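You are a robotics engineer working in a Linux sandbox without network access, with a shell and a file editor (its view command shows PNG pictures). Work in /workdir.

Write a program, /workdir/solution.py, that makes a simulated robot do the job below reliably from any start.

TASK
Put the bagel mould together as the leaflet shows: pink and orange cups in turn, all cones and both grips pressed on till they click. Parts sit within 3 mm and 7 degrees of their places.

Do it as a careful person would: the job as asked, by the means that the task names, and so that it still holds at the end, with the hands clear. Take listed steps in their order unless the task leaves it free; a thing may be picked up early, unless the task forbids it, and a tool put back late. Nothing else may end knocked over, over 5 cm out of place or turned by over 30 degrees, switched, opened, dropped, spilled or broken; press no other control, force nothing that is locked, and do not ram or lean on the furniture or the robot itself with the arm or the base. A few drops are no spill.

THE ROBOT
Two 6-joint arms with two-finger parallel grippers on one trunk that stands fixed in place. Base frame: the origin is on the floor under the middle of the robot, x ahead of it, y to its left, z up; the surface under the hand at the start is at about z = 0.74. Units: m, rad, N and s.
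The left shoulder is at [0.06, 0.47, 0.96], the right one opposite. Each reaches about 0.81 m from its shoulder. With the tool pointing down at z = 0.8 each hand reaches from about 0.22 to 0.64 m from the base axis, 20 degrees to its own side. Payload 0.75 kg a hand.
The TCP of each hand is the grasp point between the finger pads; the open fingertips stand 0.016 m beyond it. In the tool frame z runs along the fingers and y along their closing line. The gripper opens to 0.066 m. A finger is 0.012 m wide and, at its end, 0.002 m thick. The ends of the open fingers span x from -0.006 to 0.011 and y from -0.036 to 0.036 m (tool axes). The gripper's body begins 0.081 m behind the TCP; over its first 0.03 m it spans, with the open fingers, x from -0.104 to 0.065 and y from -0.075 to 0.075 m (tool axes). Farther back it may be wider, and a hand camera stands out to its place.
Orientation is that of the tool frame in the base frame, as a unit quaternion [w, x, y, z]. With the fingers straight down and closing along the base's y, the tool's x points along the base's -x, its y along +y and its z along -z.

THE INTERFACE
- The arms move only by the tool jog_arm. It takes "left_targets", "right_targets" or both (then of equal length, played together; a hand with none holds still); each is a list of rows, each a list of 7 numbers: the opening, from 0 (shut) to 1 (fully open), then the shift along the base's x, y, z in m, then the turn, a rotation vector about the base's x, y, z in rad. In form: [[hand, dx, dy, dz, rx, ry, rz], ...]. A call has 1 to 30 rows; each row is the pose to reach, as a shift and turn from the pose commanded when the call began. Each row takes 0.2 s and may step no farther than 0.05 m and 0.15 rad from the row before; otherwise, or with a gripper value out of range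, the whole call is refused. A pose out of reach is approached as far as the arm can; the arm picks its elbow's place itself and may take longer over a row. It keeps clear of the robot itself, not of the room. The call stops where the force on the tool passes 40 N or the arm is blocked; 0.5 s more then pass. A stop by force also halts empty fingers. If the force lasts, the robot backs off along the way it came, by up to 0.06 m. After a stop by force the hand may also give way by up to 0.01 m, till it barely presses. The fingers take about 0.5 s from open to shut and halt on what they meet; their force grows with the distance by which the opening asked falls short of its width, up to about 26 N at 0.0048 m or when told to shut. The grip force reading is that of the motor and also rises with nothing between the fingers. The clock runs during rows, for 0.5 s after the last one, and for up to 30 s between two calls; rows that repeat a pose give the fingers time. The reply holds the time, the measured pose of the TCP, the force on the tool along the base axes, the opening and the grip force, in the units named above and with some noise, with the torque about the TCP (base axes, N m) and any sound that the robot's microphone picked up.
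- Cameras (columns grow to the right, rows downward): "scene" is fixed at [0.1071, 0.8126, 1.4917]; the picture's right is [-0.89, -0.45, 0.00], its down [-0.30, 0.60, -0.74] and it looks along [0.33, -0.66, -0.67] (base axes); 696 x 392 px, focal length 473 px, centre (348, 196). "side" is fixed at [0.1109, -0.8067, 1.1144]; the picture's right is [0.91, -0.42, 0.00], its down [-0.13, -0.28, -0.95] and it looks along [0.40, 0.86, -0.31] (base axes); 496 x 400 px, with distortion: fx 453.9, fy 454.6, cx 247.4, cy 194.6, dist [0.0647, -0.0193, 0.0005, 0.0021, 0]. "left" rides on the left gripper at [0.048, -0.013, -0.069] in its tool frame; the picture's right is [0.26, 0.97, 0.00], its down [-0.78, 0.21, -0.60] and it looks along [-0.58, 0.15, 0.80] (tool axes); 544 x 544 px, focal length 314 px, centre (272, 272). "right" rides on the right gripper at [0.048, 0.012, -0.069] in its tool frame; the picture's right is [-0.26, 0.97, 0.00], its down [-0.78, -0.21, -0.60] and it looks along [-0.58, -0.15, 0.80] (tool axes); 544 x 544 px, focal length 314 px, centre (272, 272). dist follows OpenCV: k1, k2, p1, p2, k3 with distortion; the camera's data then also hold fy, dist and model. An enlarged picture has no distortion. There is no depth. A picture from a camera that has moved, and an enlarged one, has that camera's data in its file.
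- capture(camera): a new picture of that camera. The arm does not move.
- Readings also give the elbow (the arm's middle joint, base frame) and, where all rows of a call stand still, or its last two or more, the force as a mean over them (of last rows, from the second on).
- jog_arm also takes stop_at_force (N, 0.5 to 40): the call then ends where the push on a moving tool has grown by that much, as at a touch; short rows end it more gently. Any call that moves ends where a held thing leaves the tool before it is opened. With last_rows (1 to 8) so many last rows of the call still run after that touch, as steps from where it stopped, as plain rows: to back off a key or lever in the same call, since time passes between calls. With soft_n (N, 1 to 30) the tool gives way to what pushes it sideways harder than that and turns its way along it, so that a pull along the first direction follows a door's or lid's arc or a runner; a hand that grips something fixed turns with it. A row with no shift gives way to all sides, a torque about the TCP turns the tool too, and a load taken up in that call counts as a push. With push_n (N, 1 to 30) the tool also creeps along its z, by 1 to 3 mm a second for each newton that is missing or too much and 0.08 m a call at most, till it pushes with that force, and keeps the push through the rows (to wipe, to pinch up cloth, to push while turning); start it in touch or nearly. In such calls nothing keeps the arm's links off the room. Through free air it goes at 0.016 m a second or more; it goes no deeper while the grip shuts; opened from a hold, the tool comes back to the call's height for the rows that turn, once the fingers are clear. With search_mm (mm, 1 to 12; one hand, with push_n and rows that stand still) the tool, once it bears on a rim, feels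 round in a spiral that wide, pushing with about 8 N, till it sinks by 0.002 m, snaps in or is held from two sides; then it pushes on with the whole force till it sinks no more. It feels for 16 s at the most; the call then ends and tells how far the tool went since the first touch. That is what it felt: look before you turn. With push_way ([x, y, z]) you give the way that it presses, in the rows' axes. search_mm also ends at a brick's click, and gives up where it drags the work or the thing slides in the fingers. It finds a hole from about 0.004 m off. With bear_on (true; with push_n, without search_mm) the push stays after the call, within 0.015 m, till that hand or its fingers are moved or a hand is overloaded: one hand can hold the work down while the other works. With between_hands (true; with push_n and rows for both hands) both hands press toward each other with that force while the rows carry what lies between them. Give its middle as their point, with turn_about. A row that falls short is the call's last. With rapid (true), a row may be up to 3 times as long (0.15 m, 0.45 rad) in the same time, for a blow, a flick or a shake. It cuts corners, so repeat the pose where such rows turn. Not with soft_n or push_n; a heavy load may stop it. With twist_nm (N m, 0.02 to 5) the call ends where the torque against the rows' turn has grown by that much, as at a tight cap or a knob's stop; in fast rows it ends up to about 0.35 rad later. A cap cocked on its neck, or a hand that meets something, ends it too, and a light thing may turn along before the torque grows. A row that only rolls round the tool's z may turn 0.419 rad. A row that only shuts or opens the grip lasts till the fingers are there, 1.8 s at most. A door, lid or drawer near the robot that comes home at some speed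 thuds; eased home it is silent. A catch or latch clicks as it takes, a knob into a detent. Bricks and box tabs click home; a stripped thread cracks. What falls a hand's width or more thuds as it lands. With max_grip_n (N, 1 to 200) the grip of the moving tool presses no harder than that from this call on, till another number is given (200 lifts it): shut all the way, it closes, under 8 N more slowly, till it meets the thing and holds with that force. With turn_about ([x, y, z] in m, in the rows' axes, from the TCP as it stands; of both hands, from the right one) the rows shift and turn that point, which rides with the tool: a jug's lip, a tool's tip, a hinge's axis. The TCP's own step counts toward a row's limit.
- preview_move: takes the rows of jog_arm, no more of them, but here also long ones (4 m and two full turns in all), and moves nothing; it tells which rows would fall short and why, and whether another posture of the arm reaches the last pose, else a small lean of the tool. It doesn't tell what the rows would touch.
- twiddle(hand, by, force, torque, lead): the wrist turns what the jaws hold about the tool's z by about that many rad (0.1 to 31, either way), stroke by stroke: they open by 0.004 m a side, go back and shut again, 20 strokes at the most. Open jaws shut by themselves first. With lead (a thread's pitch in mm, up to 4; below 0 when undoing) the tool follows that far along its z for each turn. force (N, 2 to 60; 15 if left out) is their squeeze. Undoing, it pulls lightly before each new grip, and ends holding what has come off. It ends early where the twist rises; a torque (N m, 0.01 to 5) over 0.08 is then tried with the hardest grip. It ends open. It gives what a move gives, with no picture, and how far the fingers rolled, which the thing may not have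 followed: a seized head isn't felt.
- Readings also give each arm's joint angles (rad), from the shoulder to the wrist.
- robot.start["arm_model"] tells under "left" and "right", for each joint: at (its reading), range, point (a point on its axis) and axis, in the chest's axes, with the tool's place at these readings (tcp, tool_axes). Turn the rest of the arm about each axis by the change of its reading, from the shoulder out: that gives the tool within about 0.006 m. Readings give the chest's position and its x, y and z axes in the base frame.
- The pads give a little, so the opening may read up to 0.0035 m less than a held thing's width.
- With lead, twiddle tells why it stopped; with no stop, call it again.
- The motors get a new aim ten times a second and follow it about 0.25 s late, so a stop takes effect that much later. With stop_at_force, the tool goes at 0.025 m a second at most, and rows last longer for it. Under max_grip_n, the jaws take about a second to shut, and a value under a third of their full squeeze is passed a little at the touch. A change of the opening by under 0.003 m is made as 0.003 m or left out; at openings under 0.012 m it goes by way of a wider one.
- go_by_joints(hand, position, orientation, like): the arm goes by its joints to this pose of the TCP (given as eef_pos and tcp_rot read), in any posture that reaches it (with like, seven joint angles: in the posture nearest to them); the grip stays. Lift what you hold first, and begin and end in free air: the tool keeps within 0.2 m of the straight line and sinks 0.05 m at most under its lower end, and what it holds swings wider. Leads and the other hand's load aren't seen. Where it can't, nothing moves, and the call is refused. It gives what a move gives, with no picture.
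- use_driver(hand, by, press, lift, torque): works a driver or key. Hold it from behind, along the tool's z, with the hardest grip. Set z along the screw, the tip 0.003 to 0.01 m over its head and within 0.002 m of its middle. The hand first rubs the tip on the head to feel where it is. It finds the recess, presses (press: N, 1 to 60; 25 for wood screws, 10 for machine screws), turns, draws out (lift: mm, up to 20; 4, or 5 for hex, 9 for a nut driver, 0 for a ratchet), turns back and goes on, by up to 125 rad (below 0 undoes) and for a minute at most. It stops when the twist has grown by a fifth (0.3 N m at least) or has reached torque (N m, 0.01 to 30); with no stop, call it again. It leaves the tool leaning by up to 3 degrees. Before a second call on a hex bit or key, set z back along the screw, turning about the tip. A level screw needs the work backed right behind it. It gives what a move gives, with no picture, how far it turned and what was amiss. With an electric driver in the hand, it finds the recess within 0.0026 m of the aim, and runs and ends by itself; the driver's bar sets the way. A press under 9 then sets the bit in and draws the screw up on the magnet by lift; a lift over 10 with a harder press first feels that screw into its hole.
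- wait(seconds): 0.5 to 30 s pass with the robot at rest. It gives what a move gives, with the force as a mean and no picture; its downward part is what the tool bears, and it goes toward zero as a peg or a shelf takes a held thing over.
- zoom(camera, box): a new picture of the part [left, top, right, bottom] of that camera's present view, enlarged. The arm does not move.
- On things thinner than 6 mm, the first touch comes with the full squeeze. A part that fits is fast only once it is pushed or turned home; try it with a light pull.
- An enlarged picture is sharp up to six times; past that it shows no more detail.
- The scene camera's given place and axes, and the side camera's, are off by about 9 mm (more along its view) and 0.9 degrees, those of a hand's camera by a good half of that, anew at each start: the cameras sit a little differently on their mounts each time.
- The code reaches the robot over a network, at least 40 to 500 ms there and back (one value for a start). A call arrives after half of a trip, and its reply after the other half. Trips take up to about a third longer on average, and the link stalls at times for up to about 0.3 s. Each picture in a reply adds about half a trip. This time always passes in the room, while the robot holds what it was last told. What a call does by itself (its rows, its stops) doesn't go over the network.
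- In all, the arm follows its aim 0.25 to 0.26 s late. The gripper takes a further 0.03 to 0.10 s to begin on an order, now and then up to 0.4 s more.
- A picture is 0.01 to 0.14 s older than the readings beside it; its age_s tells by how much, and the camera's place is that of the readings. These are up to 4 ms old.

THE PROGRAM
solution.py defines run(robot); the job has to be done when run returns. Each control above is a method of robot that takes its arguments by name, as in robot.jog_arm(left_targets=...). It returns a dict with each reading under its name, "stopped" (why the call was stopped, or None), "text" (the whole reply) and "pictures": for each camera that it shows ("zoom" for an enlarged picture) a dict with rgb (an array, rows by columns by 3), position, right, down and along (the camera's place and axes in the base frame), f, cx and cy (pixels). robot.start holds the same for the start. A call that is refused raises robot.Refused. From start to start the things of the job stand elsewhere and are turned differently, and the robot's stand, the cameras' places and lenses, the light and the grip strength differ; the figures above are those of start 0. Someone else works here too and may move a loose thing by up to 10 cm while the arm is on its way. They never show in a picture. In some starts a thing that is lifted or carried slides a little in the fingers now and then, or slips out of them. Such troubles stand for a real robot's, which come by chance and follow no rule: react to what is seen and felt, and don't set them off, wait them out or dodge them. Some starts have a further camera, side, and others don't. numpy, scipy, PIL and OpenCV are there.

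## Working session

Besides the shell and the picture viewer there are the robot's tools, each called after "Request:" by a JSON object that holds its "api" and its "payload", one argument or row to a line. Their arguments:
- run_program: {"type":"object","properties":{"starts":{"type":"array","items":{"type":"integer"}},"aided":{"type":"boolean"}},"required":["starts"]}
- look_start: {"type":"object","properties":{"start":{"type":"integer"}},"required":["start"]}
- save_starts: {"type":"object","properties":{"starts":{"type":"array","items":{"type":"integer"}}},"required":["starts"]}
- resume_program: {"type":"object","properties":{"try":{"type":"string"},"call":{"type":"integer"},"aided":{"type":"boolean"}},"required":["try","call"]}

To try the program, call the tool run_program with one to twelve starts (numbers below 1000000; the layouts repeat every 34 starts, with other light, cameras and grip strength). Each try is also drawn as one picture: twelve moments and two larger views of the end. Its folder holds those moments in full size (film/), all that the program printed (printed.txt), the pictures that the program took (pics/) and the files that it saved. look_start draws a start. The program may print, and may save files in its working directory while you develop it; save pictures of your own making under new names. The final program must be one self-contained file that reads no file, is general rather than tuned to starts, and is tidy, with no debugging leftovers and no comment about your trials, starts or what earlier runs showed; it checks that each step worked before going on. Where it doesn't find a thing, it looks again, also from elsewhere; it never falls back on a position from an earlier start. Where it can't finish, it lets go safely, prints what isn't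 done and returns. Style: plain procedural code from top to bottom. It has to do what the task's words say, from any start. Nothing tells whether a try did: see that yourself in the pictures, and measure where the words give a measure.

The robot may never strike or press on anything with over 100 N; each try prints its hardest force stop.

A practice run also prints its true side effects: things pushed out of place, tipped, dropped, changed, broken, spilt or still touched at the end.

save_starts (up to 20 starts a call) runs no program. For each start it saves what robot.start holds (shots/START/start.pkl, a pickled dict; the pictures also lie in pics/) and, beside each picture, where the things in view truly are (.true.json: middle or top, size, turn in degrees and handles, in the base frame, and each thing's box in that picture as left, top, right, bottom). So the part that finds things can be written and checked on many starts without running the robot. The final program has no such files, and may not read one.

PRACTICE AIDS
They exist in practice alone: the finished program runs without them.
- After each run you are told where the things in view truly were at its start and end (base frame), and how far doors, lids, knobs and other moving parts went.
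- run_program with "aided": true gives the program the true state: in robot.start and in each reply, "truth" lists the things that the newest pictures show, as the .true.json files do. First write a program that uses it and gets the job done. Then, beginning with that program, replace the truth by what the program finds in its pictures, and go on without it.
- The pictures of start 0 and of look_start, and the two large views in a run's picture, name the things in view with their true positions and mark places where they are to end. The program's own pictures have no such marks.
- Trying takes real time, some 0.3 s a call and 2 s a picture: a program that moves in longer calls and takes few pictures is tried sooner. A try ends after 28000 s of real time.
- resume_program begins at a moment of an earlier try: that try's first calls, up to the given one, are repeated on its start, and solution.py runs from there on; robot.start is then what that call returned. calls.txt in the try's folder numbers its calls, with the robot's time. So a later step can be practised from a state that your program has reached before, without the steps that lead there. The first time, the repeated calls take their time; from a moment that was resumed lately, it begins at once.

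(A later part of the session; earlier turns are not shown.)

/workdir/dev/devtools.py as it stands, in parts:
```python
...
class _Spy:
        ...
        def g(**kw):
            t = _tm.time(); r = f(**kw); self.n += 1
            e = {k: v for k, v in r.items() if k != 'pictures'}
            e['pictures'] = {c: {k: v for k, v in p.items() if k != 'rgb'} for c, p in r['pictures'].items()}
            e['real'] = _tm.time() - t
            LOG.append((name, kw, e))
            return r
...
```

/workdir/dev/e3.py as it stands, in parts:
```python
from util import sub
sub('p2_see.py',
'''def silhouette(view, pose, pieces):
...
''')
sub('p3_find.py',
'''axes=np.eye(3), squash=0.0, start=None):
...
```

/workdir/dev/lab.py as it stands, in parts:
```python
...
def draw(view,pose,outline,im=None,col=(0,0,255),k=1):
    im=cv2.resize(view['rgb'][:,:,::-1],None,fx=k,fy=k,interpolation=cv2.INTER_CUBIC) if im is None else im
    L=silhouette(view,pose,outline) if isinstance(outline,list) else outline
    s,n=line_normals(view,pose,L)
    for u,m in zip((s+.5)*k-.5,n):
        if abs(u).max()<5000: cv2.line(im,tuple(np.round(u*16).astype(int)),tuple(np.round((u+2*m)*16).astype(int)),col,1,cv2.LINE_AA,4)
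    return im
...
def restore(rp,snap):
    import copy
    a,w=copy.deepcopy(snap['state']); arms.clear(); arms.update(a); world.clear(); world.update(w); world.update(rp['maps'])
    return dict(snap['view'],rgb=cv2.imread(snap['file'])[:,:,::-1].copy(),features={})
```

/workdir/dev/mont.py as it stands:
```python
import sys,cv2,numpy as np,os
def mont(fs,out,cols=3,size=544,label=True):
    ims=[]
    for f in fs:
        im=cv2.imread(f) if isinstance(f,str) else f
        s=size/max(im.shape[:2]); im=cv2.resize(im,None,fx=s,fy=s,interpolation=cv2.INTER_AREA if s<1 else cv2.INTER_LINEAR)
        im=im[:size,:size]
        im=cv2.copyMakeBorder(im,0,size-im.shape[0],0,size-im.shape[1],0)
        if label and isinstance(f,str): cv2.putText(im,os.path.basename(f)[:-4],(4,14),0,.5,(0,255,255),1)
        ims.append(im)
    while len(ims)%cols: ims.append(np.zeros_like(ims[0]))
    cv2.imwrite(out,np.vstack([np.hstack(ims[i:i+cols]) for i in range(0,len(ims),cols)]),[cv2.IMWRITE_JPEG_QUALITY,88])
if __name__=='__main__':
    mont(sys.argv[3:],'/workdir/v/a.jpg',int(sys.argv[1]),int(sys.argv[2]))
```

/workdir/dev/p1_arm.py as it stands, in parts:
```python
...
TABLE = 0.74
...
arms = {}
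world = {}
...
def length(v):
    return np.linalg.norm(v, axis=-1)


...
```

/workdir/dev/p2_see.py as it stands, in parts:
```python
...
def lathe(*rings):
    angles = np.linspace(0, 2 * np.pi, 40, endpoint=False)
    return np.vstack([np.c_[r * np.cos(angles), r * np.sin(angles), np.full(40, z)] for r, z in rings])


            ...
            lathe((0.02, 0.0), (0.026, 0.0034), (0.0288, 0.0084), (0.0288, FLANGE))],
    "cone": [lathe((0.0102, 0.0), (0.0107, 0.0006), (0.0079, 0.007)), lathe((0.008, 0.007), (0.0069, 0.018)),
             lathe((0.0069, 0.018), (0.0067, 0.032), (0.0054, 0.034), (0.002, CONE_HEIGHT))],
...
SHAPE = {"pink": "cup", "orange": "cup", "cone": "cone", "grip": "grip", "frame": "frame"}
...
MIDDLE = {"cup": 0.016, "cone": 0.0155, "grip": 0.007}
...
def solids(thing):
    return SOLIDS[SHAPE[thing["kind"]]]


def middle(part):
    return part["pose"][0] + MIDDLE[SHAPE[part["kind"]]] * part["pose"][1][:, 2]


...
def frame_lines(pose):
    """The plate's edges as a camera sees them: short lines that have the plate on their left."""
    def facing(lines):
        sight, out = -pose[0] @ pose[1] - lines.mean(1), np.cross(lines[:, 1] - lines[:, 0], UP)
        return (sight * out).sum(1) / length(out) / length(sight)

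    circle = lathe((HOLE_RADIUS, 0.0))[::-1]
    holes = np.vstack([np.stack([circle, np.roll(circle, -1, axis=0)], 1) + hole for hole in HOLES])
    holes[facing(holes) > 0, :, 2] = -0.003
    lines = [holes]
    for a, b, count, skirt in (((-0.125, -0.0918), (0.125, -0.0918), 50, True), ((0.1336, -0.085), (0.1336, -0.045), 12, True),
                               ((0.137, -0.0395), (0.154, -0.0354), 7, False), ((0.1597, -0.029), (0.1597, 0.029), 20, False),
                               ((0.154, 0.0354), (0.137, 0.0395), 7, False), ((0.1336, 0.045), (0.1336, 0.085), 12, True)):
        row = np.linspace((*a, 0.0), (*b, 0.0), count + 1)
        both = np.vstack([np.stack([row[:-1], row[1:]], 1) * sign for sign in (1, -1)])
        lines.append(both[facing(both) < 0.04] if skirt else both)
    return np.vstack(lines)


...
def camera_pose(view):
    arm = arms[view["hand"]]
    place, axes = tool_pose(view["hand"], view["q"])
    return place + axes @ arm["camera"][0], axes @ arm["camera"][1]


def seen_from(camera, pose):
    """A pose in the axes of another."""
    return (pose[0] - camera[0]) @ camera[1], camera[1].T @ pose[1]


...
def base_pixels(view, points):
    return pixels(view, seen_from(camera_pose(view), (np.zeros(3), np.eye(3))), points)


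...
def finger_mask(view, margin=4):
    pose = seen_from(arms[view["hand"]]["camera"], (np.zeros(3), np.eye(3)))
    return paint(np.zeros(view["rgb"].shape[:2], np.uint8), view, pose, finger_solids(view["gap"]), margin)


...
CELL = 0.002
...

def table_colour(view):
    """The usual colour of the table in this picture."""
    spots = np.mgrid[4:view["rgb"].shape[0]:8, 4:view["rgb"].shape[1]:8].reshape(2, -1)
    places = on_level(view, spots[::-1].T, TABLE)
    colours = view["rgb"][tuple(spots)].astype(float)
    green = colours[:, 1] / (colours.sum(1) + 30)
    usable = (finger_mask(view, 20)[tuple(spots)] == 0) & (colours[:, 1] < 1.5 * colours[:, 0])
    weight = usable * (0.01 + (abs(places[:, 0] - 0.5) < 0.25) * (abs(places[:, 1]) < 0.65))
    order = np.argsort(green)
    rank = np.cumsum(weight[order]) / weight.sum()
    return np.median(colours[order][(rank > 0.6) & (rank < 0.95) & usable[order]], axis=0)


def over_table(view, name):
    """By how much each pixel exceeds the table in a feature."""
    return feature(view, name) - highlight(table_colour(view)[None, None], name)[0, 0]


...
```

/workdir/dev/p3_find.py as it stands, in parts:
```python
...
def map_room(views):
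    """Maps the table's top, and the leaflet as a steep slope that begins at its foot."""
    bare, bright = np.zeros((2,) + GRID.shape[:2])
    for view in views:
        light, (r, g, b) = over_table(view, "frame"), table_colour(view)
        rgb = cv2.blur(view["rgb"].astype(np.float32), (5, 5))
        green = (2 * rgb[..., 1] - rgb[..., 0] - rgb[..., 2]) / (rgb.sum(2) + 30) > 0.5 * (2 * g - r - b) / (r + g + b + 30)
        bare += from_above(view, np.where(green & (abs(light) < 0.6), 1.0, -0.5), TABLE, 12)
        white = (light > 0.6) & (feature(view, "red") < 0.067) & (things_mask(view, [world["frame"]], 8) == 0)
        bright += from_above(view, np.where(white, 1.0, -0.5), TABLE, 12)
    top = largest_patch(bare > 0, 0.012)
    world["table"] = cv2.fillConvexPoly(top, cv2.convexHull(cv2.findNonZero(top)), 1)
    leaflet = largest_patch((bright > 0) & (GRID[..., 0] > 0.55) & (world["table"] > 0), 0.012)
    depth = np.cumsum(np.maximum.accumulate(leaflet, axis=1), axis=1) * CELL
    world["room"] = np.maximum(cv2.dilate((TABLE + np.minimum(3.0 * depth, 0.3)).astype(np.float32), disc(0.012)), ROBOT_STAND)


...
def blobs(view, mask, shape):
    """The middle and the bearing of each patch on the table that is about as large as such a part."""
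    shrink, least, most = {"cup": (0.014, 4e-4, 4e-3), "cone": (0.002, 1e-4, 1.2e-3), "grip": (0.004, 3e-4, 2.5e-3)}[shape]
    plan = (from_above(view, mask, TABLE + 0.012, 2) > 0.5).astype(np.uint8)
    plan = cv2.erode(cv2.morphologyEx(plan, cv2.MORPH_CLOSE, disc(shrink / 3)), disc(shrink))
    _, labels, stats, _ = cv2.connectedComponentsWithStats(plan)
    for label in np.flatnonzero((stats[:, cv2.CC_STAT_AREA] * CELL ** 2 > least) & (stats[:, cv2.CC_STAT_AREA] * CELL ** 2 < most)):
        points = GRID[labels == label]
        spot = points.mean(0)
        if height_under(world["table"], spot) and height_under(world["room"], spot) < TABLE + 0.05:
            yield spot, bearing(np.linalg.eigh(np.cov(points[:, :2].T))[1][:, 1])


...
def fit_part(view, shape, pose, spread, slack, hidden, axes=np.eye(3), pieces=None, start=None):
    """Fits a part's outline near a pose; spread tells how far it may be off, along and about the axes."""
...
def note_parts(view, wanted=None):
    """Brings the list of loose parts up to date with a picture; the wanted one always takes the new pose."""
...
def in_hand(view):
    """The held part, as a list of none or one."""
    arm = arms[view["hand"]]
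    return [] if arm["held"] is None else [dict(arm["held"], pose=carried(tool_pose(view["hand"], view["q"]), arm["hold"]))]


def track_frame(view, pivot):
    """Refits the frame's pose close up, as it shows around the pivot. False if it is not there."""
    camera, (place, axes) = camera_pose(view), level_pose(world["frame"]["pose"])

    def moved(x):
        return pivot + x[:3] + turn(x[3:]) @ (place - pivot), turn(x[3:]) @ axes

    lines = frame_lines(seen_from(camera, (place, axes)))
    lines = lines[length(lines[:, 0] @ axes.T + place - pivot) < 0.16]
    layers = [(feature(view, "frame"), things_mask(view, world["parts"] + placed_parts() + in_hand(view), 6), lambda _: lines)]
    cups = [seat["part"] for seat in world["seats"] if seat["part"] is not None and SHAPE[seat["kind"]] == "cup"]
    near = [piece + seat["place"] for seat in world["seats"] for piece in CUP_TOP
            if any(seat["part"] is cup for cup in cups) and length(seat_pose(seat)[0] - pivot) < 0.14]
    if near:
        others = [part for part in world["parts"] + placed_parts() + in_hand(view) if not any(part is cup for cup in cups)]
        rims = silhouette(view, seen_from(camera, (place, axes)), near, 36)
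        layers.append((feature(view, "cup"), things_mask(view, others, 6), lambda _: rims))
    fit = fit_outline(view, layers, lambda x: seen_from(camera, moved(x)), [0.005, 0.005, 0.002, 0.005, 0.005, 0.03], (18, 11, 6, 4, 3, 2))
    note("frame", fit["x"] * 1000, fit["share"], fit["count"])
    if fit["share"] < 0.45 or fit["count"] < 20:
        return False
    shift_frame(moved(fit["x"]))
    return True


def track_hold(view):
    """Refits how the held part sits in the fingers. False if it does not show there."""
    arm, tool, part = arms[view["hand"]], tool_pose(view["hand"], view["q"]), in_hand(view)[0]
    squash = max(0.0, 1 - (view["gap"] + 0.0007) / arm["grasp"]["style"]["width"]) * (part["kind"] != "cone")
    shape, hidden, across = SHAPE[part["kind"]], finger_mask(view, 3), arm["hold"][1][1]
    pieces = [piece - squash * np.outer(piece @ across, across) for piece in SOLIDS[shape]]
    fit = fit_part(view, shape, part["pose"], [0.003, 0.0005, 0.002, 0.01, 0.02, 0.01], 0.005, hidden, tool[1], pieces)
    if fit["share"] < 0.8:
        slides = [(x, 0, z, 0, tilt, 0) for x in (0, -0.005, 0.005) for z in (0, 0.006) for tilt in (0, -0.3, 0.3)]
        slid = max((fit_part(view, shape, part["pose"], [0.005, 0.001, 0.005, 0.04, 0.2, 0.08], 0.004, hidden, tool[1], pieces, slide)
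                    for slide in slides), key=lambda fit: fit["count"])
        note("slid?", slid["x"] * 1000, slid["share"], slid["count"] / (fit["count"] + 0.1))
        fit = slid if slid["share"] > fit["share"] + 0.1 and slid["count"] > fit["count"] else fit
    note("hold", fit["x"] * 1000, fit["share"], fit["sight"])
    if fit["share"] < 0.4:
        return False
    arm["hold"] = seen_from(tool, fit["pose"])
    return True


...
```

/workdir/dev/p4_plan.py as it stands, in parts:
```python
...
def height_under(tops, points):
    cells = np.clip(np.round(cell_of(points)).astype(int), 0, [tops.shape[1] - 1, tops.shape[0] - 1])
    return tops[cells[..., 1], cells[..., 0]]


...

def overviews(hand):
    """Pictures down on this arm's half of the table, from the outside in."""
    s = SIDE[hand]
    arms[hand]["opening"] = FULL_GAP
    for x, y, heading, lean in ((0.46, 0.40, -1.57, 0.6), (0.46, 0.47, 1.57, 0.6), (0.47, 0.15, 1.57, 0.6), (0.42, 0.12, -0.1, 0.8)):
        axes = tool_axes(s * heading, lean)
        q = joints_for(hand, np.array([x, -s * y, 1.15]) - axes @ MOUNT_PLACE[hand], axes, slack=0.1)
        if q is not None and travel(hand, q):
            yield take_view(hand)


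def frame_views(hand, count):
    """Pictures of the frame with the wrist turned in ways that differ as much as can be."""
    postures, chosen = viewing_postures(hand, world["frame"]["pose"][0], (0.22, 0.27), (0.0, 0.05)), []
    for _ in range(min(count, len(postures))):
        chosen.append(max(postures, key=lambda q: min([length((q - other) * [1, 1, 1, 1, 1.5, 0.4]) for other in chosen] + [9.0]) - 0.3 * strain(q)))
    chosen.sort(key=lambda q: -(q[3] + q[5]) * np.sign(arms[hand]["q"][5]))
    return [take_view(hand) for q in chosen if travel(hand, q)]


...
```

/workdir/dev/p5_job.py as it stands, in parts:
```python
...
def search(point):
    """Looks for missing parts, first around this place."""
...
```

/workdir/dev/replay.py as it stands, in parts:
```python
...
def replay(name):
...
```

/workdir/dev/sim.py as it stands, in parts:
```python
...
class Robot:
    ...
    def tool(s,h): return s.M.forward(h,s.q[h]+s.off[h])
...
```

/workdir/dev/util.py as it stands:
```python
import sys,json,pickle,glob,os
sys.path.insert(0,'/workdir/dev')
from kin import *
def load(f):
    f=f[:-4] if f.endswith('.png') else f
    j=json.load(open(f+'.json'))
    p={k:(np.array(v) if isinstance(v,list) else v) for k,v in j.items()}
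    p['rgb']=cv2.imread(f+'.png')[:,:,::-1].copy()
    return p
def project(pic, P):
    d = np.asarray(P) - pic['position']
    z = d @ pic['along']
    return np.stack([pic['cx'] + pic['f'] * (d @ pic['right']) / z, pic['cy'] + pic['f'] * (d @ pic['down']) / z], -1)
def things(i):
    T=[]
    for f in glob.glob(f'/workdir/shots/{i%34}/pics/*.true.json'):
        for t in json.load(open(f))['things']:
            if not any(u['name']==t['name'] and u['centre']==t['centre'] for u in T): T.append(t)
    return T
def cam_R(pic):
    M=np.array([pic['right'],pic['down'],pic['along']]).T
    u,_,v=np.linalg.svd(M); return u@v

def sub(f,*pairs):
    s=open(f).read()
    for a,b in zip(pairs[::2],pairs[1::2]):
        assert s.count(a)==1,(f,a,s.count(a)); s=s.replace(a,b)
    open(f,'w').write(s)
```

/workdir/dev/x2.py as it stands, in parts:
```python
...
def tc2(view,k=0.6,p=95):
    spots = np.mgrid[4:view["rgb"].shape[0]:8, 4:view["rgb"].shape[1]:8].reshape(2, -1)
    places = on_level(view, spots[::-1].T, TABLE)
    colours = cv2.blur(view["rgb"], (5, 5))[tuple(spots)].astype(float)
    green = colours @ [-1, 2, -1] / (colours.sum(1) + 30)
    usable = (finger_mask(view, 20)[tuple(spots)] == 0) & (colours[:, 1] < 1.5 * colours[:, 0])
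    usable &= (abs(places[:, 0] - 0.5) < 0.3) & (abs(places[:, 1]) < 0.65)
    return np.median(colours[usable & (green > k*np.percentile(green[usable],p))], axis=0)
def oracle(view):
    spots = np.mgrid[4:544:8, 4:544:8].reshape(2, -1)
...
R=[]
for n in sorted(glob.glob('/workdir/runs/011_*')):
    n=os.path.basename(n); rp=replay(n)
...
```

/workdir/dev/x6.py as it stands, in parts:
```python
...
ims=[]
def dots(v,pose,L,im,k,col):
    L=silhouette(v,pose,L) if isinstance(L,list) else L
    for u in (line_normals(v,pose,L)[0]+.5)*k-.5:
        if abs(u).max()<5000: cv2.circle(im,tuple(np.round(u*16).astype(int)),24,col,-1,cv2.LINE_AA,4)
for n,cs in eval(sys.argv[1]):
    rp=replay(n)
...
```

View /workdir/v/a.jpg

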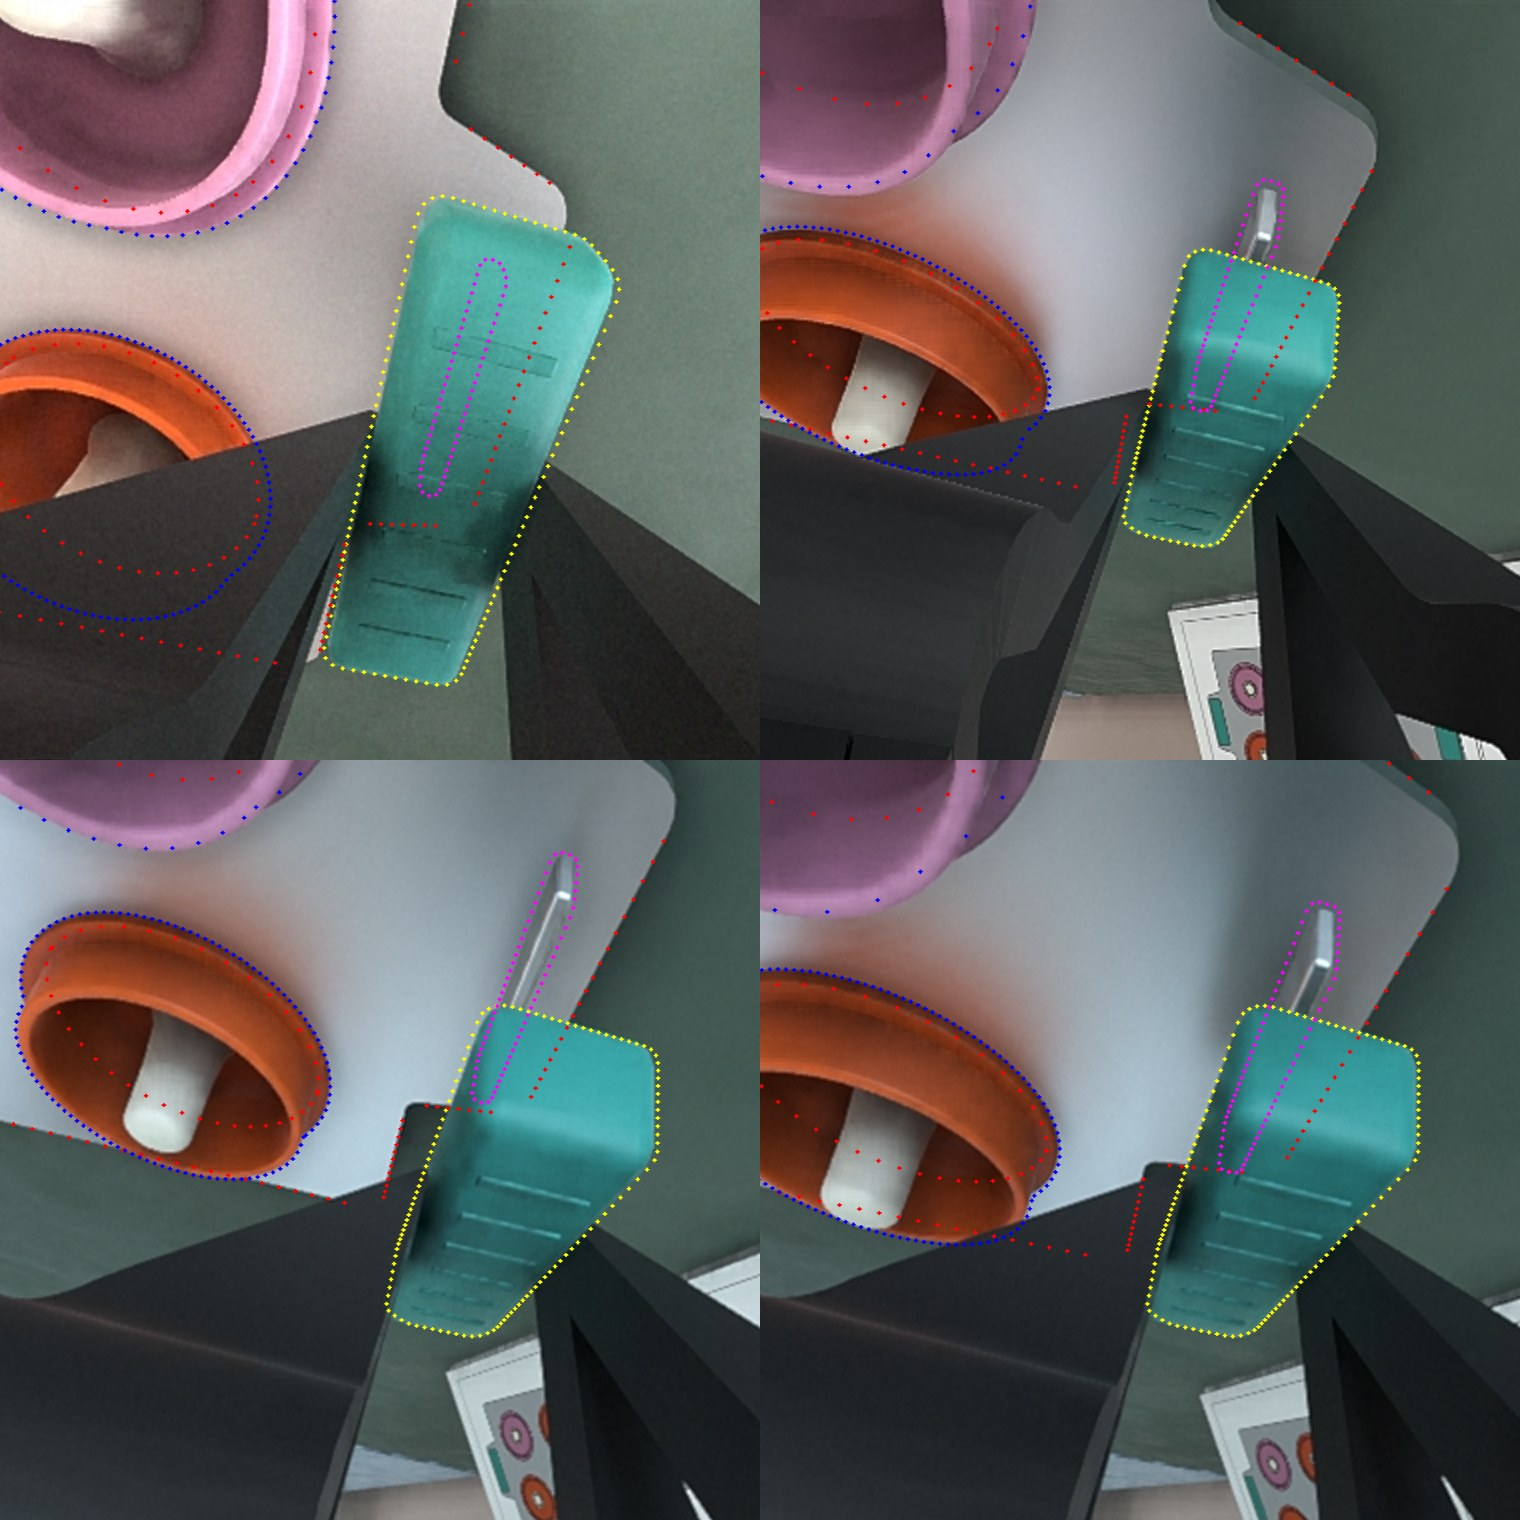

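```bash
cd /workdir; f(){ awk -F/ -v a=$2 -v b=$3 '$1>=a && $1<=b' runs/011_start$1/notes.txt | cut -c1-110 | grep -v -e 'settle' -e seen -e down -e gap; echo; }; f 0 262 312; f 0 516 568;
```

```text
262/508s PLAN cone left [400.0 -40.0] (0.0135, 0.62, 0.0) 0.40 mount [598.2 68.8]
273/530s hold [-0.6 -0.3 0.4 1.3 2.2 0.9] 0.93 0.42
273/530s frame [0.5 0.5 0.2 0.9 1.8 1.8] 0.79 130.16
273/530s cup [-0.0 -0.7 0.1 -0.1 0.0 0.0] 0.99 0.46
275/532s hold [-0.0 -0.1 0.2 1.6 -0.5 1.2] 0.97 0.40
275/532s frame [-0.0 -0.2 -0.4 0.8 1.0 -0.7] 0.68 93.41
275/532s cup [-0.0 -0.6 0.1 -0.1 -0.1 0.0] 0.99 0.55
280/540s in [-1.4 1.6 -9.4 3.6 -0.3 -2.1] [-3.9 4.3 4.9] False
281/541s in [-1.8 1.5 -8.3 1.9 1.9 -6.2] [-4.2 2.9 7.4] False
283/542s hold [0.4 0.1 -1.8 -1.5 -23.7 -1.1] 0.84 0.40
283/542s frame [-1.9 1.1 0.2 4.1 -0.7 4.1] 0.61 76.85
283/542s cup [-0.5 -0.1 -0.4 -0.1 -0.1 -0.0] 0.98 0.58
288/550s in [-1.7 2.4 -11.6 -6.2 -19.4 10.1] [-2.4 0.7 2.6] False
289/551s in [-1.1 2.2 -10.2 -7.9 -22.8 10.9] [-3.9 4.2 6.0] False
291/552s hold [0.3 -0.1 -1.0 -1.0 -16.8 -0.7] 0.93 0.39
291/552s frame [-0.3 0.4 -0.2 1.5 -0.6 -0.5] 0.63 80.89
291/552s cup [-0.6 0.0 -0.1 -0.1 -0.1 0.0] 0.98 0.56
296/560s in [-0.7 -0.2 -12.0 -5.5 -9.1 -3.0] [-1.6 1.0 3.4] False
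297/561s in [-0.2 -1.2 -6.9 -9.8 -10.1 -3.5] [1.2 -0.6 4.4] False
300/565s hold [-0.4 -0.1 1.2 0.7 15.0 0.6] 0.98 0.40
300/565s frame [-4.8 1.9 -0.1 0.3 3.6 9.1] 0.78 116.59
300/565s cup [-0.1 -1.0 0.2 -0.0 0.0 0.0] 0.99 0.42
302/567s hold [0.1 0.0 0.2 0.7 3.3 0.5] 0.99 0.40
302/567s frame [-0.2 -0.1 -0.3 0.5 1.3 -0.1] 0.67 96.30
302/567s cup [-0.0 -1.0 0.3 -0.1 -0.2 0.0] 0.99 0.52
304/570s in [-0.2 -1.1 -5.0 0.2 -4.1 -6.3] [-2.1 1.1 4.7] False
305/572s on [-0.6 0.3 -3.6 3.1 0.0 1.7] [-8.0 6.6 6.5] False
306/573s press [-5.1 4.3 10.8] False
307/574s press [-5.8 2.9 15.3] False
308/576s press [-1.8 2.8 17.8] True

516/946s PLAN cone right [420.0 -180.0] (0.0135, 0.45, 0.0) 0.16 mount [498.1 -0.1]
525/961s hold [-1.7 0.4 0.5 -0.5 -7.1 -0.2] 0.85 0.45
525/961s frame [-0.3 -0.3 -0.8 -0.7 -0.4 1.0] 0.83 105.98
525/961s cup [-0.3 -0.4 0.7 0.0 0.0 0.0] 0.99 0.56
527/963s hold [-0.1 0.2 0.1 -1.4 -0.1 -0.7] 0.95 0.43
527/963s frame [0.0 -0.1 -1.0 -2.3 -2.0 0.4] 0.81 76.25
527/963s cup [-0.2 -0.3 0.3 0.3 0.1 -0.0] 0.99 0.57
529/966s in [-0.1 0.5 -7.6 5.6 -2.6 6.4] [-4.7 -4.4 3.6] False
530/968s in [0.1 0.3 -7.7 4.4 -3.5 6.2] [-2.1 -2.5 5.6] False
532/969s hold [-0.2 0.1 0.1 -0.5 -2.5 -0.3] 0.93 0.44
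532/969s frame [-0.1 -0.2 -1.4 -2.0 -1.1 -0.1] 0.79 64.89
532/969s cup [-0.3 -0.3 0.5 0.6 0.1 -0.0] 0.98 0.60
536/975s in [-0.4 -1.7 -12.0 -7.6 -0.5 -1.4] [-1.8 -1.4 1.2] False
537/977s in [0.3 -0.8 -7.8 -4.2 -2.8 -0.9] [1.8 1.1 4.6] False
539/978s hold [0.1 0.0 -0.1 -0.1 0.1 -0.1] 0.93 0.44
539/978s frame [-0.0 -0.1 -1.5 -0.6 -0.6 1.6] 0.76 62.77
539/978s cup [-0.1 -0.5 0.7 0.6 0.1 -0.0] 0.97 0.61
546/988s hold [0.5 0.1 -0.6 -0.3 0.1 -0.1] 0.98 0.45
546/988s frame [0.3 0.3 -0.9 -0.4 -0.2 -1.8] 0.81 108.09
546/988s cup [-0.4 -0.5 0.6 0.0 -0.0 -0.0] 0.99 0.51
548/990s hold [0.0 0.0 -0.1 -0.3 -2.3 -0.1] 0.99 0.45
548/990s frame [-0.2 -0.0 -1.4 -1.4 -1.3 0.9] 0.80 72.47
548/990s cup [-0.2 -0.4 0.5 0.5 0.2 -0.0] 0.98 0.57
550/993s in [-0.8 -0.7 -9.8 0.7 -0.1 2.8] [-6.3 -6.0 5.3] False
551/994s in [-0.8 -0.7 -8.9 1.4 -0.9 2.8] [-6.0 -6.6 7.1] False
553/996s slid? [-0.6 -0.2 0.1 6.3 -41.2 12.6] 0.98 1.41
553/996s hold [-0.6 -0.2 0.1 6.3 -41.2 12.6] 0.98 0.43
553/996s frame [0.0 -0.2 -1.2 -1.2 -1.1 -0.3] 0.77 66.05
553/996s cup [-0.1 -0.4 0.6 0.6 0.2 0.0] 0.98 0.59
558/1003s in [-0.1 -0.9 -9.8 22.3 -20.4 -9.5] [-1.1 -1.9 1.2] False
559/1005s in [0.3 0.1 -5.6 26.9 -25.2 -3.9] [1.5 1.3 2.2] False
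560/1006s on [0.7 -0.6 -2.8 -2.4 -1.3 -2.0] [3.0 1.6 2.9] False
561/1008s press [0.1 1.6 4.2] False
562/1009s press [0.7 1.5 5.6] False
563/1010s press [7.1 7.4 10.4] False
564/1012s press [6.0 5.6 12.0] False
565/1013s press [5.5 6.0 15.7] True
```

```bash
cd /workdir/dev; cat > x7.py <<'E'
import sys,glob,re,numpy as np
for f in sorted(glob.glob('/workdir/runs/%s_*/notes.txt'%sys.argv[1])):
    kind=None; touched=False
    for l in open(f):
        if ' PLAN ' in l: kind=l.split()[2]; plan=l; touched=False
        if ' in [' in l: touched=True
        if ' hold ' in l and not touched and kind in('cone','grip'):
            x=np.array([float(v) for v in re.search(r'\[(.*?)\]',l).group(1).split()])
            if np.linalg.norm(x[:3])>2.8 or abs(x[3:]).max()>60: print(f.split('/')[-2],kind,re.search(r'\(.*?\)',plan).group(0),l.strip())
E
python3 x7.py 011; cat > x8.py <<'E'
exec(open('lab.py').read())
good=[];bad=[]
for n in sorted(glob.glob('/workdir/runs/011_*')):
    n=os.path.basename(n); rp=replay(n); s=rp['snaps'][16]; restore(rp,s); T=things(int(n.split('start')[1]))
    dist=cv2.distanceTransform(world['table'],cv2.DIST_L2,5)*CELL
    for p in world['parts']:
        d=min(length(middle(p)[:2]-np.array(t['centre'][:2])) for t in T if SHAPE[p['kind']] in t['name'])
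        (good if d<0.025 else bad).append((round(float(p['merit']),2),p['kind'],round(float(height_under(dist,middle(p))),3),n))
print(sorted(good)[:5],min(g[2] for g in good),bad)
E
python3 x8.py
```

```text
011_start10 cone (0.0135, 0.62, 0.0) 348/575s hold [-0.4 0.2 -0.5 1.6 60.5 4.4] 0.98 0.36
011_start10 cone (0.0135, 0.7, 0.44) 535/862s hold [1.4 0.6 3.4 -9.7 7.6 50.2] 0.92 0.69
011_start13 cone (0.0135, 0.7, 0.0) 367/650s hold [5.0 0.1 2.1 -6.3 39.4 25.1] 0.87 0.78
011_start13 cone (0.0135, 0.25, 0.0) 612/1072s hold [0.6 -0.2 -0.1 5.7 -64.1 7.0] 0.81 0.59
011_start15 cone (0.0135, 0.7, 0.0) 392/587s hold [-0.2 -0.1 -0.1 -3.2 64.4 17.3] 0.80 0.72
011_start2 cone (0.0135, 0.6, 0.0) 250/440s hold [3.0 0.3 0.2 0.6 245.0 5.6] 0.81 0.76
011_start2 cone (0.0135, 0.7, -0.22) 402/693s hold [2.5 0.3 1.6 2.4 5.4 -3.8] 0.65 0.71
011_start20 cone (0.0135, 0.7, 0.0) 538/782s hold [1.7 0.3 3.5 -4.5 -1.5 6.9] 0.86 0.75
011_start24 cone (0.0135, 0.25, 0.0) 474/892s hold [-3.1 -0.1 0.1 -1.1 -1.1 2.5] 0.89 0.43
011_start28 cone (0.0135, 0.7, 0.0) 294/464s hold [-0.2 -0.1 5.0 0.2 81.6 -13.2] 0.95 0.68
011_start32 cone (0.0135, 0.25, 0.0) 466/706s hold [1.3 -0.1 -0.0 -2.3 -66.3 -2.4] 0.90 0.53
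011_start7 grip (0.02, 0.62, 0.44) 54/140s hold [4.3 -0.2 1.8 12.8 11.3 -11.0] 0.82 0.66
[(0.3, 'pink', 0.214, '011_start20'), (0.4, 'cone', 0.154, '011_start10'), (0.41, 'orange', 0.082, '011_start28'), (0.41, 'pink', 0.212, '011_start28'), (0.42, 'grip', 0.046, '011_start13')] 0.028 [(0.21, 'cone', 0.002, '011_start20'), (0.34, 'cone', 0.002, '011_start24'), (0.17, 'cone', 0.006, '011_start28')]
```

```bash
cd /workdir; f(){ awk -F/ -v a=$2 -v b=$3 '$1>=a && $1<=b' runs/011_start$1/notes.txt | cut -c1-130 | grep -v -e 'settle'; echo; }; f 2 239 278; f 10 76 103;  f 10 448 460; f 31 470 490; f 0 470 480
```

```text
239/417s frame [0.4 0.3 -1.3 2.0 1.5 3.7] 0.70 106.97
239/417s sits cone 0.29 1.31
239/417s PLAN cone right [359.4 -82.9] (0.0135, 0.6, 0.0) 2.06 stand [400.0 40.0]
242/430s seen [-3.9 -2.2 0.4] 0.70
246/436s down [-0.3 -1.3 -1.5 -3.9 2.0 -1.5] [-3.2 -6.2 2.9]
248/438s gap 11.90
250/440s slid? [3.0 0.3 0.2 0.6 245.0 5.6] 0.81 1.16
250/440s hold [3.0 0.3 0.2 0.6 245.0 5.6] 0.81 0.76
252/443s slid? [-0.2 -0.0 0.3 1.0 17.2 4.2] 0.83 1.01
252/443s hold [-0.1 0.0 0.1 -0.1 2.3 0.6] 0.79 0.77
254/447s put True True [0.2 0.4 0.1 2.5 -2.8 -1.4] [-3.7 -5.9 4.8]
257/451s PLAN cone right [379.7 -80.4] (0.0135, 0.7, 0.0) 1.52 stand [300.0 20.0]
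259/455s seen [0.4 0.5 1.0] 0.55
265/464s down [0.4 0.4 -1.6 -0.1 1.1 0.4] [-1.5 -3.3 1.8]
267/466s gap 12.30
269/467s hold [-1.7 0.3 1.5 -0.1 4.2 -0.1] 0.86 0.65
271/472s slid? [-0.6 -0.3 1.0 0.6 16.7 0.6] 0.45 1.02
271/472s hold [-0.6 -0.2 1.0 0.4 3.1 -0.5] 0.45 0.65
273/476s put True True [0.5 0.7 1.3 0.1 -2.4 2.7] [-4.8 -3.7 2.5]
276/480s PLAN cone left [300.0 20.0] (0.0135, 0.62, 0.0) 0.34 mount [582.6 64.1]

76/167s DRAG right [-30.0 0.0 0.0 0.0 0.0 226.9] -0.30 0.49
78/172s frame [0.3 -0.3 -0.9 -1.2 -0.2 2.2] 0.79 147.08
83/178s PINCH FAILED [2.0 1.7 -13.2 9.1 -11.2 2.8] [-4.7 -3.7 1.0]
84/180s INSPECT
86/182s DRAG right [-30.0 0.0 0.0 0.0 0.0 226.9] -0.30 0.42
88/186s frame [0.1 -0.5 -0.8 -1.3 -0.6 2.1] 0.79 148.14
95/194s down [-1.4 -1.0 -1.9 -4.7 8.9 1.5] [0.9 1.5 1.8]
97/196s gap 26.20
98/199s dragged [-1.4 1.8 1.7 1.0 -5.5 18.9] [6.7 6.4 -0.5]
101/203s INSPECT
103/204s PLAN pink right [374.6 184.3] (0.058, 0.72, 0.0) 2.23 mount [603.0 -52.6]

448/720s frame [-0.3 -0.2 -0.2 0.1 -1.6 0.5] 0.75 73.24
448/720s sits cone 0.23 1.33
448/720s PLAN cone right [548.5 -420.4] (0.0135, 0.25, 0.0) 3.29 lay [440.0 -240.0]
451/734s seen [1.0 -1.4 -0.3] 0.83
456/741s PINCH FAILED [-3.0 -0.5 -18.1 0.1 -0.9 2.6] [-1.8 0.2 -0.8]
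457/742s PLAN cone right [549.5 -421.8] (0.0135, -0.3, 0.0) 3.52 lay [480.0 -260.0]
459/751s seen [-0.2 0.1 -0.7] 0.87

471/772s slid? [-0.3 0.0 0.5 2.0 2.7 0.4] 0.77 1.00
471/772s hold [-0.2 0.1 0.3 1.0 -0.4 0.0] 0.78 0.59
471/772s frame [-2.5 0.1 0.9 -1.3 -2.0 -2.0] 0.51 29.32
471/772s cup [-0.1 -0.1 0.2 -0.8 -0.4 0.0] 0.63 0.68
476/779s in [-1.0 -0.5 -12.8 -2.2 5.1 1.2] [0.2 -1.8 1.3] False
477/780s in [-0.4 0.1 -6.4 1.6 1.8 -0.8] [2.2 -0.3 3.4] False
478/781s on [-0.4 -0.4 -2.4 -1.9 2.3 -0.4] [1.8 -1.1 9.3] False
479/783s press [1.6 0.0 9.9] False
480/784s press [1.3 0.8 14.9] True
485/789s frame [-2.2 2.1 -0.8 -1.7 -3.5 -7.8] 0.85 71.38
485/789s sits cone 0.59 -0.04
485/789s INSPECT
487/795s sits cup [-0.3 0.4 0.6 9.7 -6.6 -0.3] 0.98 1.00
487/795s sits cup [0.0 0.2 -0.3 -21.4 0.7 0.1] 0.98 0.82
487/795s sits cup [-0.6 -0.7 0.2 0.7 -0.4 -1.7] 0.99 0.52
487/795s sits cup [0.9 -0.1 0.5 -13.3 0.2 -0.1] 0.98 1.00
487/795s sits cup [-0.4 -0.2 0.9 -2.8 2.0 -2.1] 0.98 1.00
487/795s sits cup [-0.4 -0.4 -0.1 7.0 -5.3 -0.4] 0.98 1.00
487/795s sits cone 2.03 0.81
487/795s sits cone 1.29 0.90
487/795s sits cone 1.00 1.02
487/795s sits cone 1.71 0.96
487/795s sits cone 1.16 1.11
487/795s NO WAY cone 0
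487/795s SEARCH [501.3 -39.7 756.0]
489/797s PLAN cone right [690.7 -130.9] (0.035, 0.73, 0.0) 3.75 lay [580.0 -500.0]

470/860s in [0.4 0.1 -5.7 -2.1 0.5 -1.1] [1.1 -0.8 0.9] False
471/861s in [1.1 -0.6 -3.4 -4.4 -2.3 -2.8] [0.7 1.5 4.9] False
472/862s on [-0.5 0.0 -3.0 2.1 0.8 -4.1] [-2.4 1.4 8.3] False
473/864s press [-3.4 4.9 11.4] True
478/869s frame [0.1 0.0 -0.2 3.7 0.1 0.9] 0.74 96.65
478/869s sits cone 0.60 0.20
478/869s INSPECT
```

```bash
cd /workdir/dev; cat > x9.py <<'E'
exec(open('x6.py').read().split('for n,cs')[0])
for n,cs in eval(sys.argv[1]):
    rp=replay(n)
    for c in cs:
        s=[s for s in rp['snaps'] if s['call']==c][0]; v=restore(rp,s); arm=arms[v['hand']]; k=3; cam=camera_pose(v)
        im=cv2.resize(v['rgb'][:,:,::-1],None,fx=k,fy=k,interpolation=cv2.INTER_CUBIC)
        h=in_hand(v)[0]; dots(v,seen_from(cam,h['pose']),solids(h),im,k,(0,0,255))
        track_hold(v); h=in_hand(v)[0]
        dots(v,seen_from(cam,h['pose']),solids(h),im,k,(0,255,0))
        u=((base_pixels(v,middle(h)))*k).astype(int); ims.append(im[max(u[1]-300,0):u[1]+300,u[0]-300:u[0]+300])
mont(ims,'/workdir/v/a.jpg',3,440)
E
python3 x9.py "(('011_start2',(250,271)),('011_start13',(367,612)),('011_start28',(294,)),('011_start31',(471,)))"
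```

```text
(no output)
```

View /workdir/v/a.jpg

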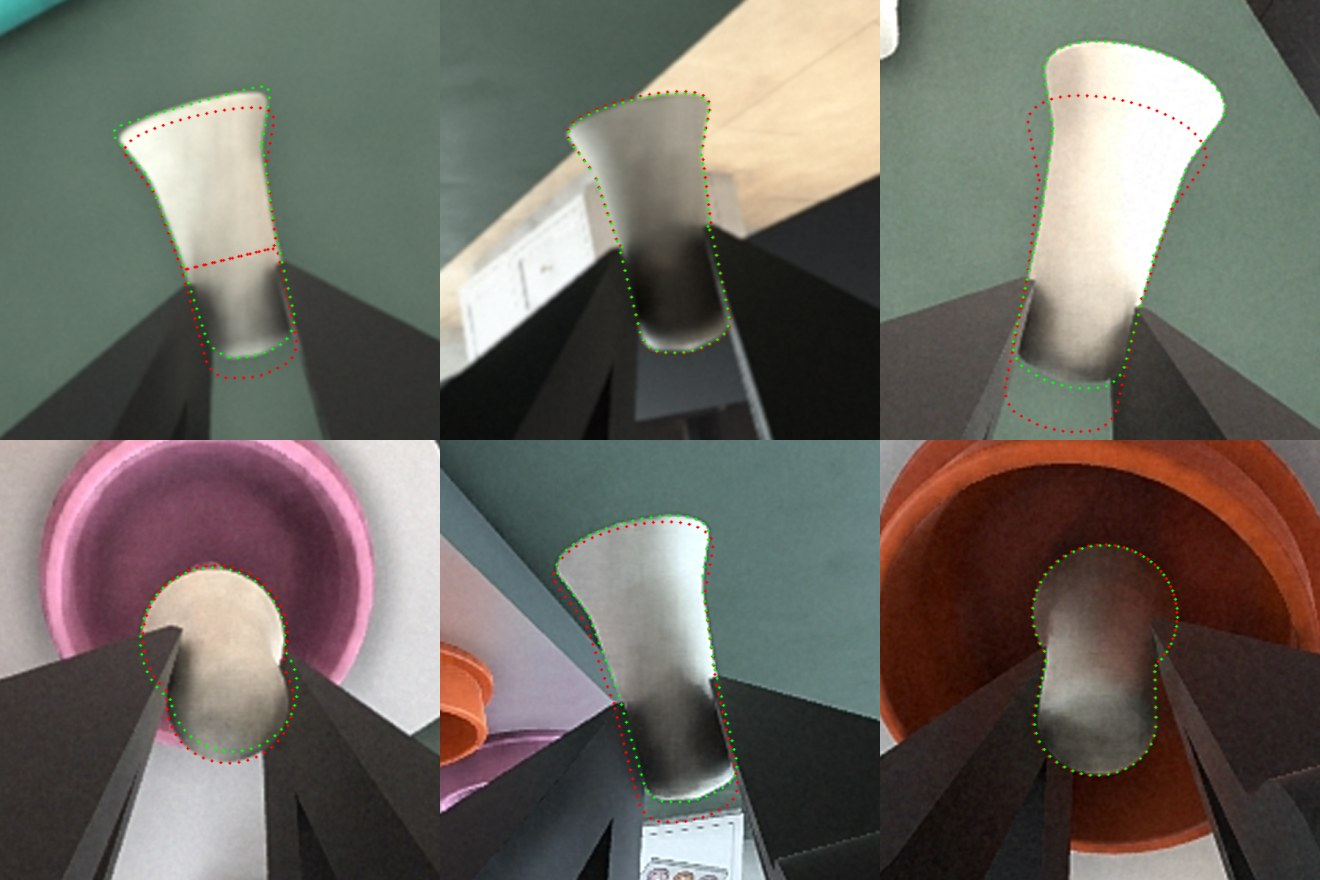

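```bash
cd /workdir/dev; mkdir -p bak/r011; cp p[1-5]_*.py bak/r011/; python3 - <<'E'
from util import sub
sub('p2_see.py',
'''lathe((0.008, 0.007), (0.0069, 0.018)),''','''lathe((0.0082, 0.005), (0.0067, 0.02)),''',
'''((0.137, -0.0395), (0.154, -0.0354), 7, False), ((0.1597, -0.029), (0.1597, 0.029), 20, False),
                               ((0.154, 0.0354), (0.137, 0.0395), 7, False)''',
'''((0.137, -0.0395), (0.154, -0.0354), 12, False), ((0.1597, -0.029), (0.1597, 0.029), 30, False),
                               ((0.154, 0.0354), (0.137, 0.0395), 12, False)''',
'''    colours = view["rgb"][tuple(spots)].astype(float)
    green = colours[:, 1] / (colours.sum(1) + 30)
    usable = (finger_mask(view, 20)[tuple(spots)] == 0) & (colours[:, 1] < 1.5 * colours[:, 0])
    weight = usable * (0.01 + (abs(places[:, 0] - 0.5) < 0.25) * (abs(places[:, 1]) < 0.65))
    order = np.argsort(green)
    rank = np.cumsum(weight[order]) / weight.sum()
    return np.median(colours[order][(rank > 0.6) & (rank < 0.95) & usable[order]], axis=0)
''','''    colours = cv2.blur(view["rgb"], (5, 5))[tuple(spots)].astype(float)
    usable = (finger_mask(view, 20)[tuple(spots)] == 0) & (colours[:, 1] < 1.5 * colours[:, 0])
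    usable &= (abs(places[:, 0] - 0.5) < 0.3) & (abs(places[:, 1]) < 0.65)
    green = np.where(usable, greenness(colours), 0.0)
    return np.median(colours[green >= 0.5 * np.percentile(green, 98.5)], axis=0)
''',
'''def table_colour(view):''','''def greenness(rgb):
    return rgb @ np.array([-1.0, 2.0, -1.0]) / (rgb.sum(-1) + 30)


def table_colour(view):''')
sub('p3_find.py',
'''        light, (r, g, b) = over_table(view, "frame"), table_colour(view)
        rgb = cv2.blur(view["rgb"].astype(np.float32), (5, 5))
        green = (2 * rgb[..., 1] - rgb[..., 0] - rgb[..., 2]) / (rgb.sum(2) + 30) > 0.5 * (2 * g - r - b) / (r + g + b + 30)
''','''        light = over_table(view, "frame")
        green = greenness(cv2.blur(view["rgb"].astype(np.float32), (5, 5))) > 0.5 * greenness(table_colour(view))
''',
'''        if height_under(world["table"], spot) and height_under(world["room"], spot) < TABLE + 0.05:''',
'''        if height_under(world["table"], spot + lathe((0.012, 0.0))).all() and height_under(world["room"], spot) < TABLE + 0.05:''',
'''    if fit["share"] < 0.45 or fit["count"] < 20:''','''    if fit["share"] < 0.45 or fit["count"] < 12:''',
'''        slides = [(x, 0, z, 0, tilt, 0) for x in (0, -0.005, 0.005) for z in (0, 0.006) for tilt in (0, -0.3, 0.3)]
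        slid = max((fit_part(view, shape, part["pose"], [0.005, 0.001, 0.005, 0.04, 0.2, 0.08], 0.004, hidden, tool[1], pieces, slide)
                    for slide in slides), key=lambda fit: fit["count"])
''','''        tilts, swing = ((0,), [0.005, 0.01, 0.005]) if shape == "cup" else ((0, -0.3, 0.3), [0.04, 0.15, 0.08])
        slides = [(x, 0, z, 0, tilt, 0) for x in (0, -0.005, 0.005) for z in (0, 0.006) for tilt in tilts]
        slid = max((fit_part(view, shape, part["pose"], [0.005, 0.001, 0.005] + swing, 0.004, hidden, tool[1], pieces, slide)
                    for slide in slides), key=lambda fit: fit["count"] * (1 - 0.3 * abs(fit["x"][4])))
''')
E
cat > x10.py <<'E'
# survey replay with the present code
exec(open('lab.py').read())
for n in sorted(glob.glob('/workdir/runs/%s_*'%sys.argv[1])):
    n=os.path.basename(n); rp=replay(n); S=rp['snaps']; T=things(int(n.split('start')[1]))
    k=next(i for i,s in enumerate(S) if s['by'][0] not in('overviews','frame_views','<listcomp>'))
    views=[restore(rp,s) for s in S[:k]]; restore(rp,S[k]); world['parts']=[]
    old=world['room'].copy(); map_room(views[:8])
    for v in views: note_parts(v)
    miss=[(t['name'],t['centre'][:2]) for t in T if 'frame' not in t['name'] and any(w in t['name'] for w in MIDDLE) and min(length(middle(p)[:2]-np.array(t['centre'][:2])) for p in world['parts'] if SHAPE[p['kind']] in t['name'])>0.025]
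    print(n,k,len(world['parts']),miss,'room change',int((abs(old-world['room'])>0.02).sum()),min(round(p['merit'],2) for p in world['parts']))
E
python3 x10.py 011
```

```text
011_start0 16 15 [] room change 0 -0.02
011_start10 16 14 [] room change 0 0.5
011_start13 16 14 [] room change 51 0.42
011_start15 16 14 [] room change 0 0.6
011_start2 16 15 [] room change 0 -0.01
011_start20 16 14 [] room change 111 0.3
011_start24 16 14 [] room change 0 0.54
011_start28 16 14 [] room change 126 0.41
011_start31 16 14 [] room change 0 0.44
011_start32 16 14 [] room change 67 0.52
011_start33 16 15 [] room change 409 0.31
011_start7 16 14 [] room change 175 0.5
```

```bash
cd /workdir/dev; cat >> x10.py <<'E'
    for p in world['parts']:
        if min(length(middle(p)[:2]-np.array(t['centre'][:2])) for t in T if SHAPE[p['kind']] in t['name'])>0.025:
            v=[v for v in views if v['number']==p['view']][0]; print('   phantom',p['kind'],middle(p),p['merit'],length(middle(p)-camera_pose(v)[0]))
            im=draw(v,seen_from(camera_pose(v),p['pose']),solids(p),k=2); u=(base_pixels(v,middle(p))*2).astype(int).clip(150,938); IMS.append(im[u[1]-150:u[1]+150,u[0]-150:u[0]+150])
if IMS: mont(IMS,'/workdir/v/a.jpg',4,300)
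E
sed -i '2a IMS=[]' x10.py; python3 x10.py 011 | grep phantom
```

```text
   phantom cone [0.59677373 0.61286142 0.74881687] -0.01822744410877425 0.7444236794940232
   phantom cone [ 0.72408537 -0.06662972  0.74950915] -0.013138396412898046 0.5932333838097765
   phantom cone [0.51854045 0.23335109 0.74927927] 0.3117025206690677 0.35724027337765135
```

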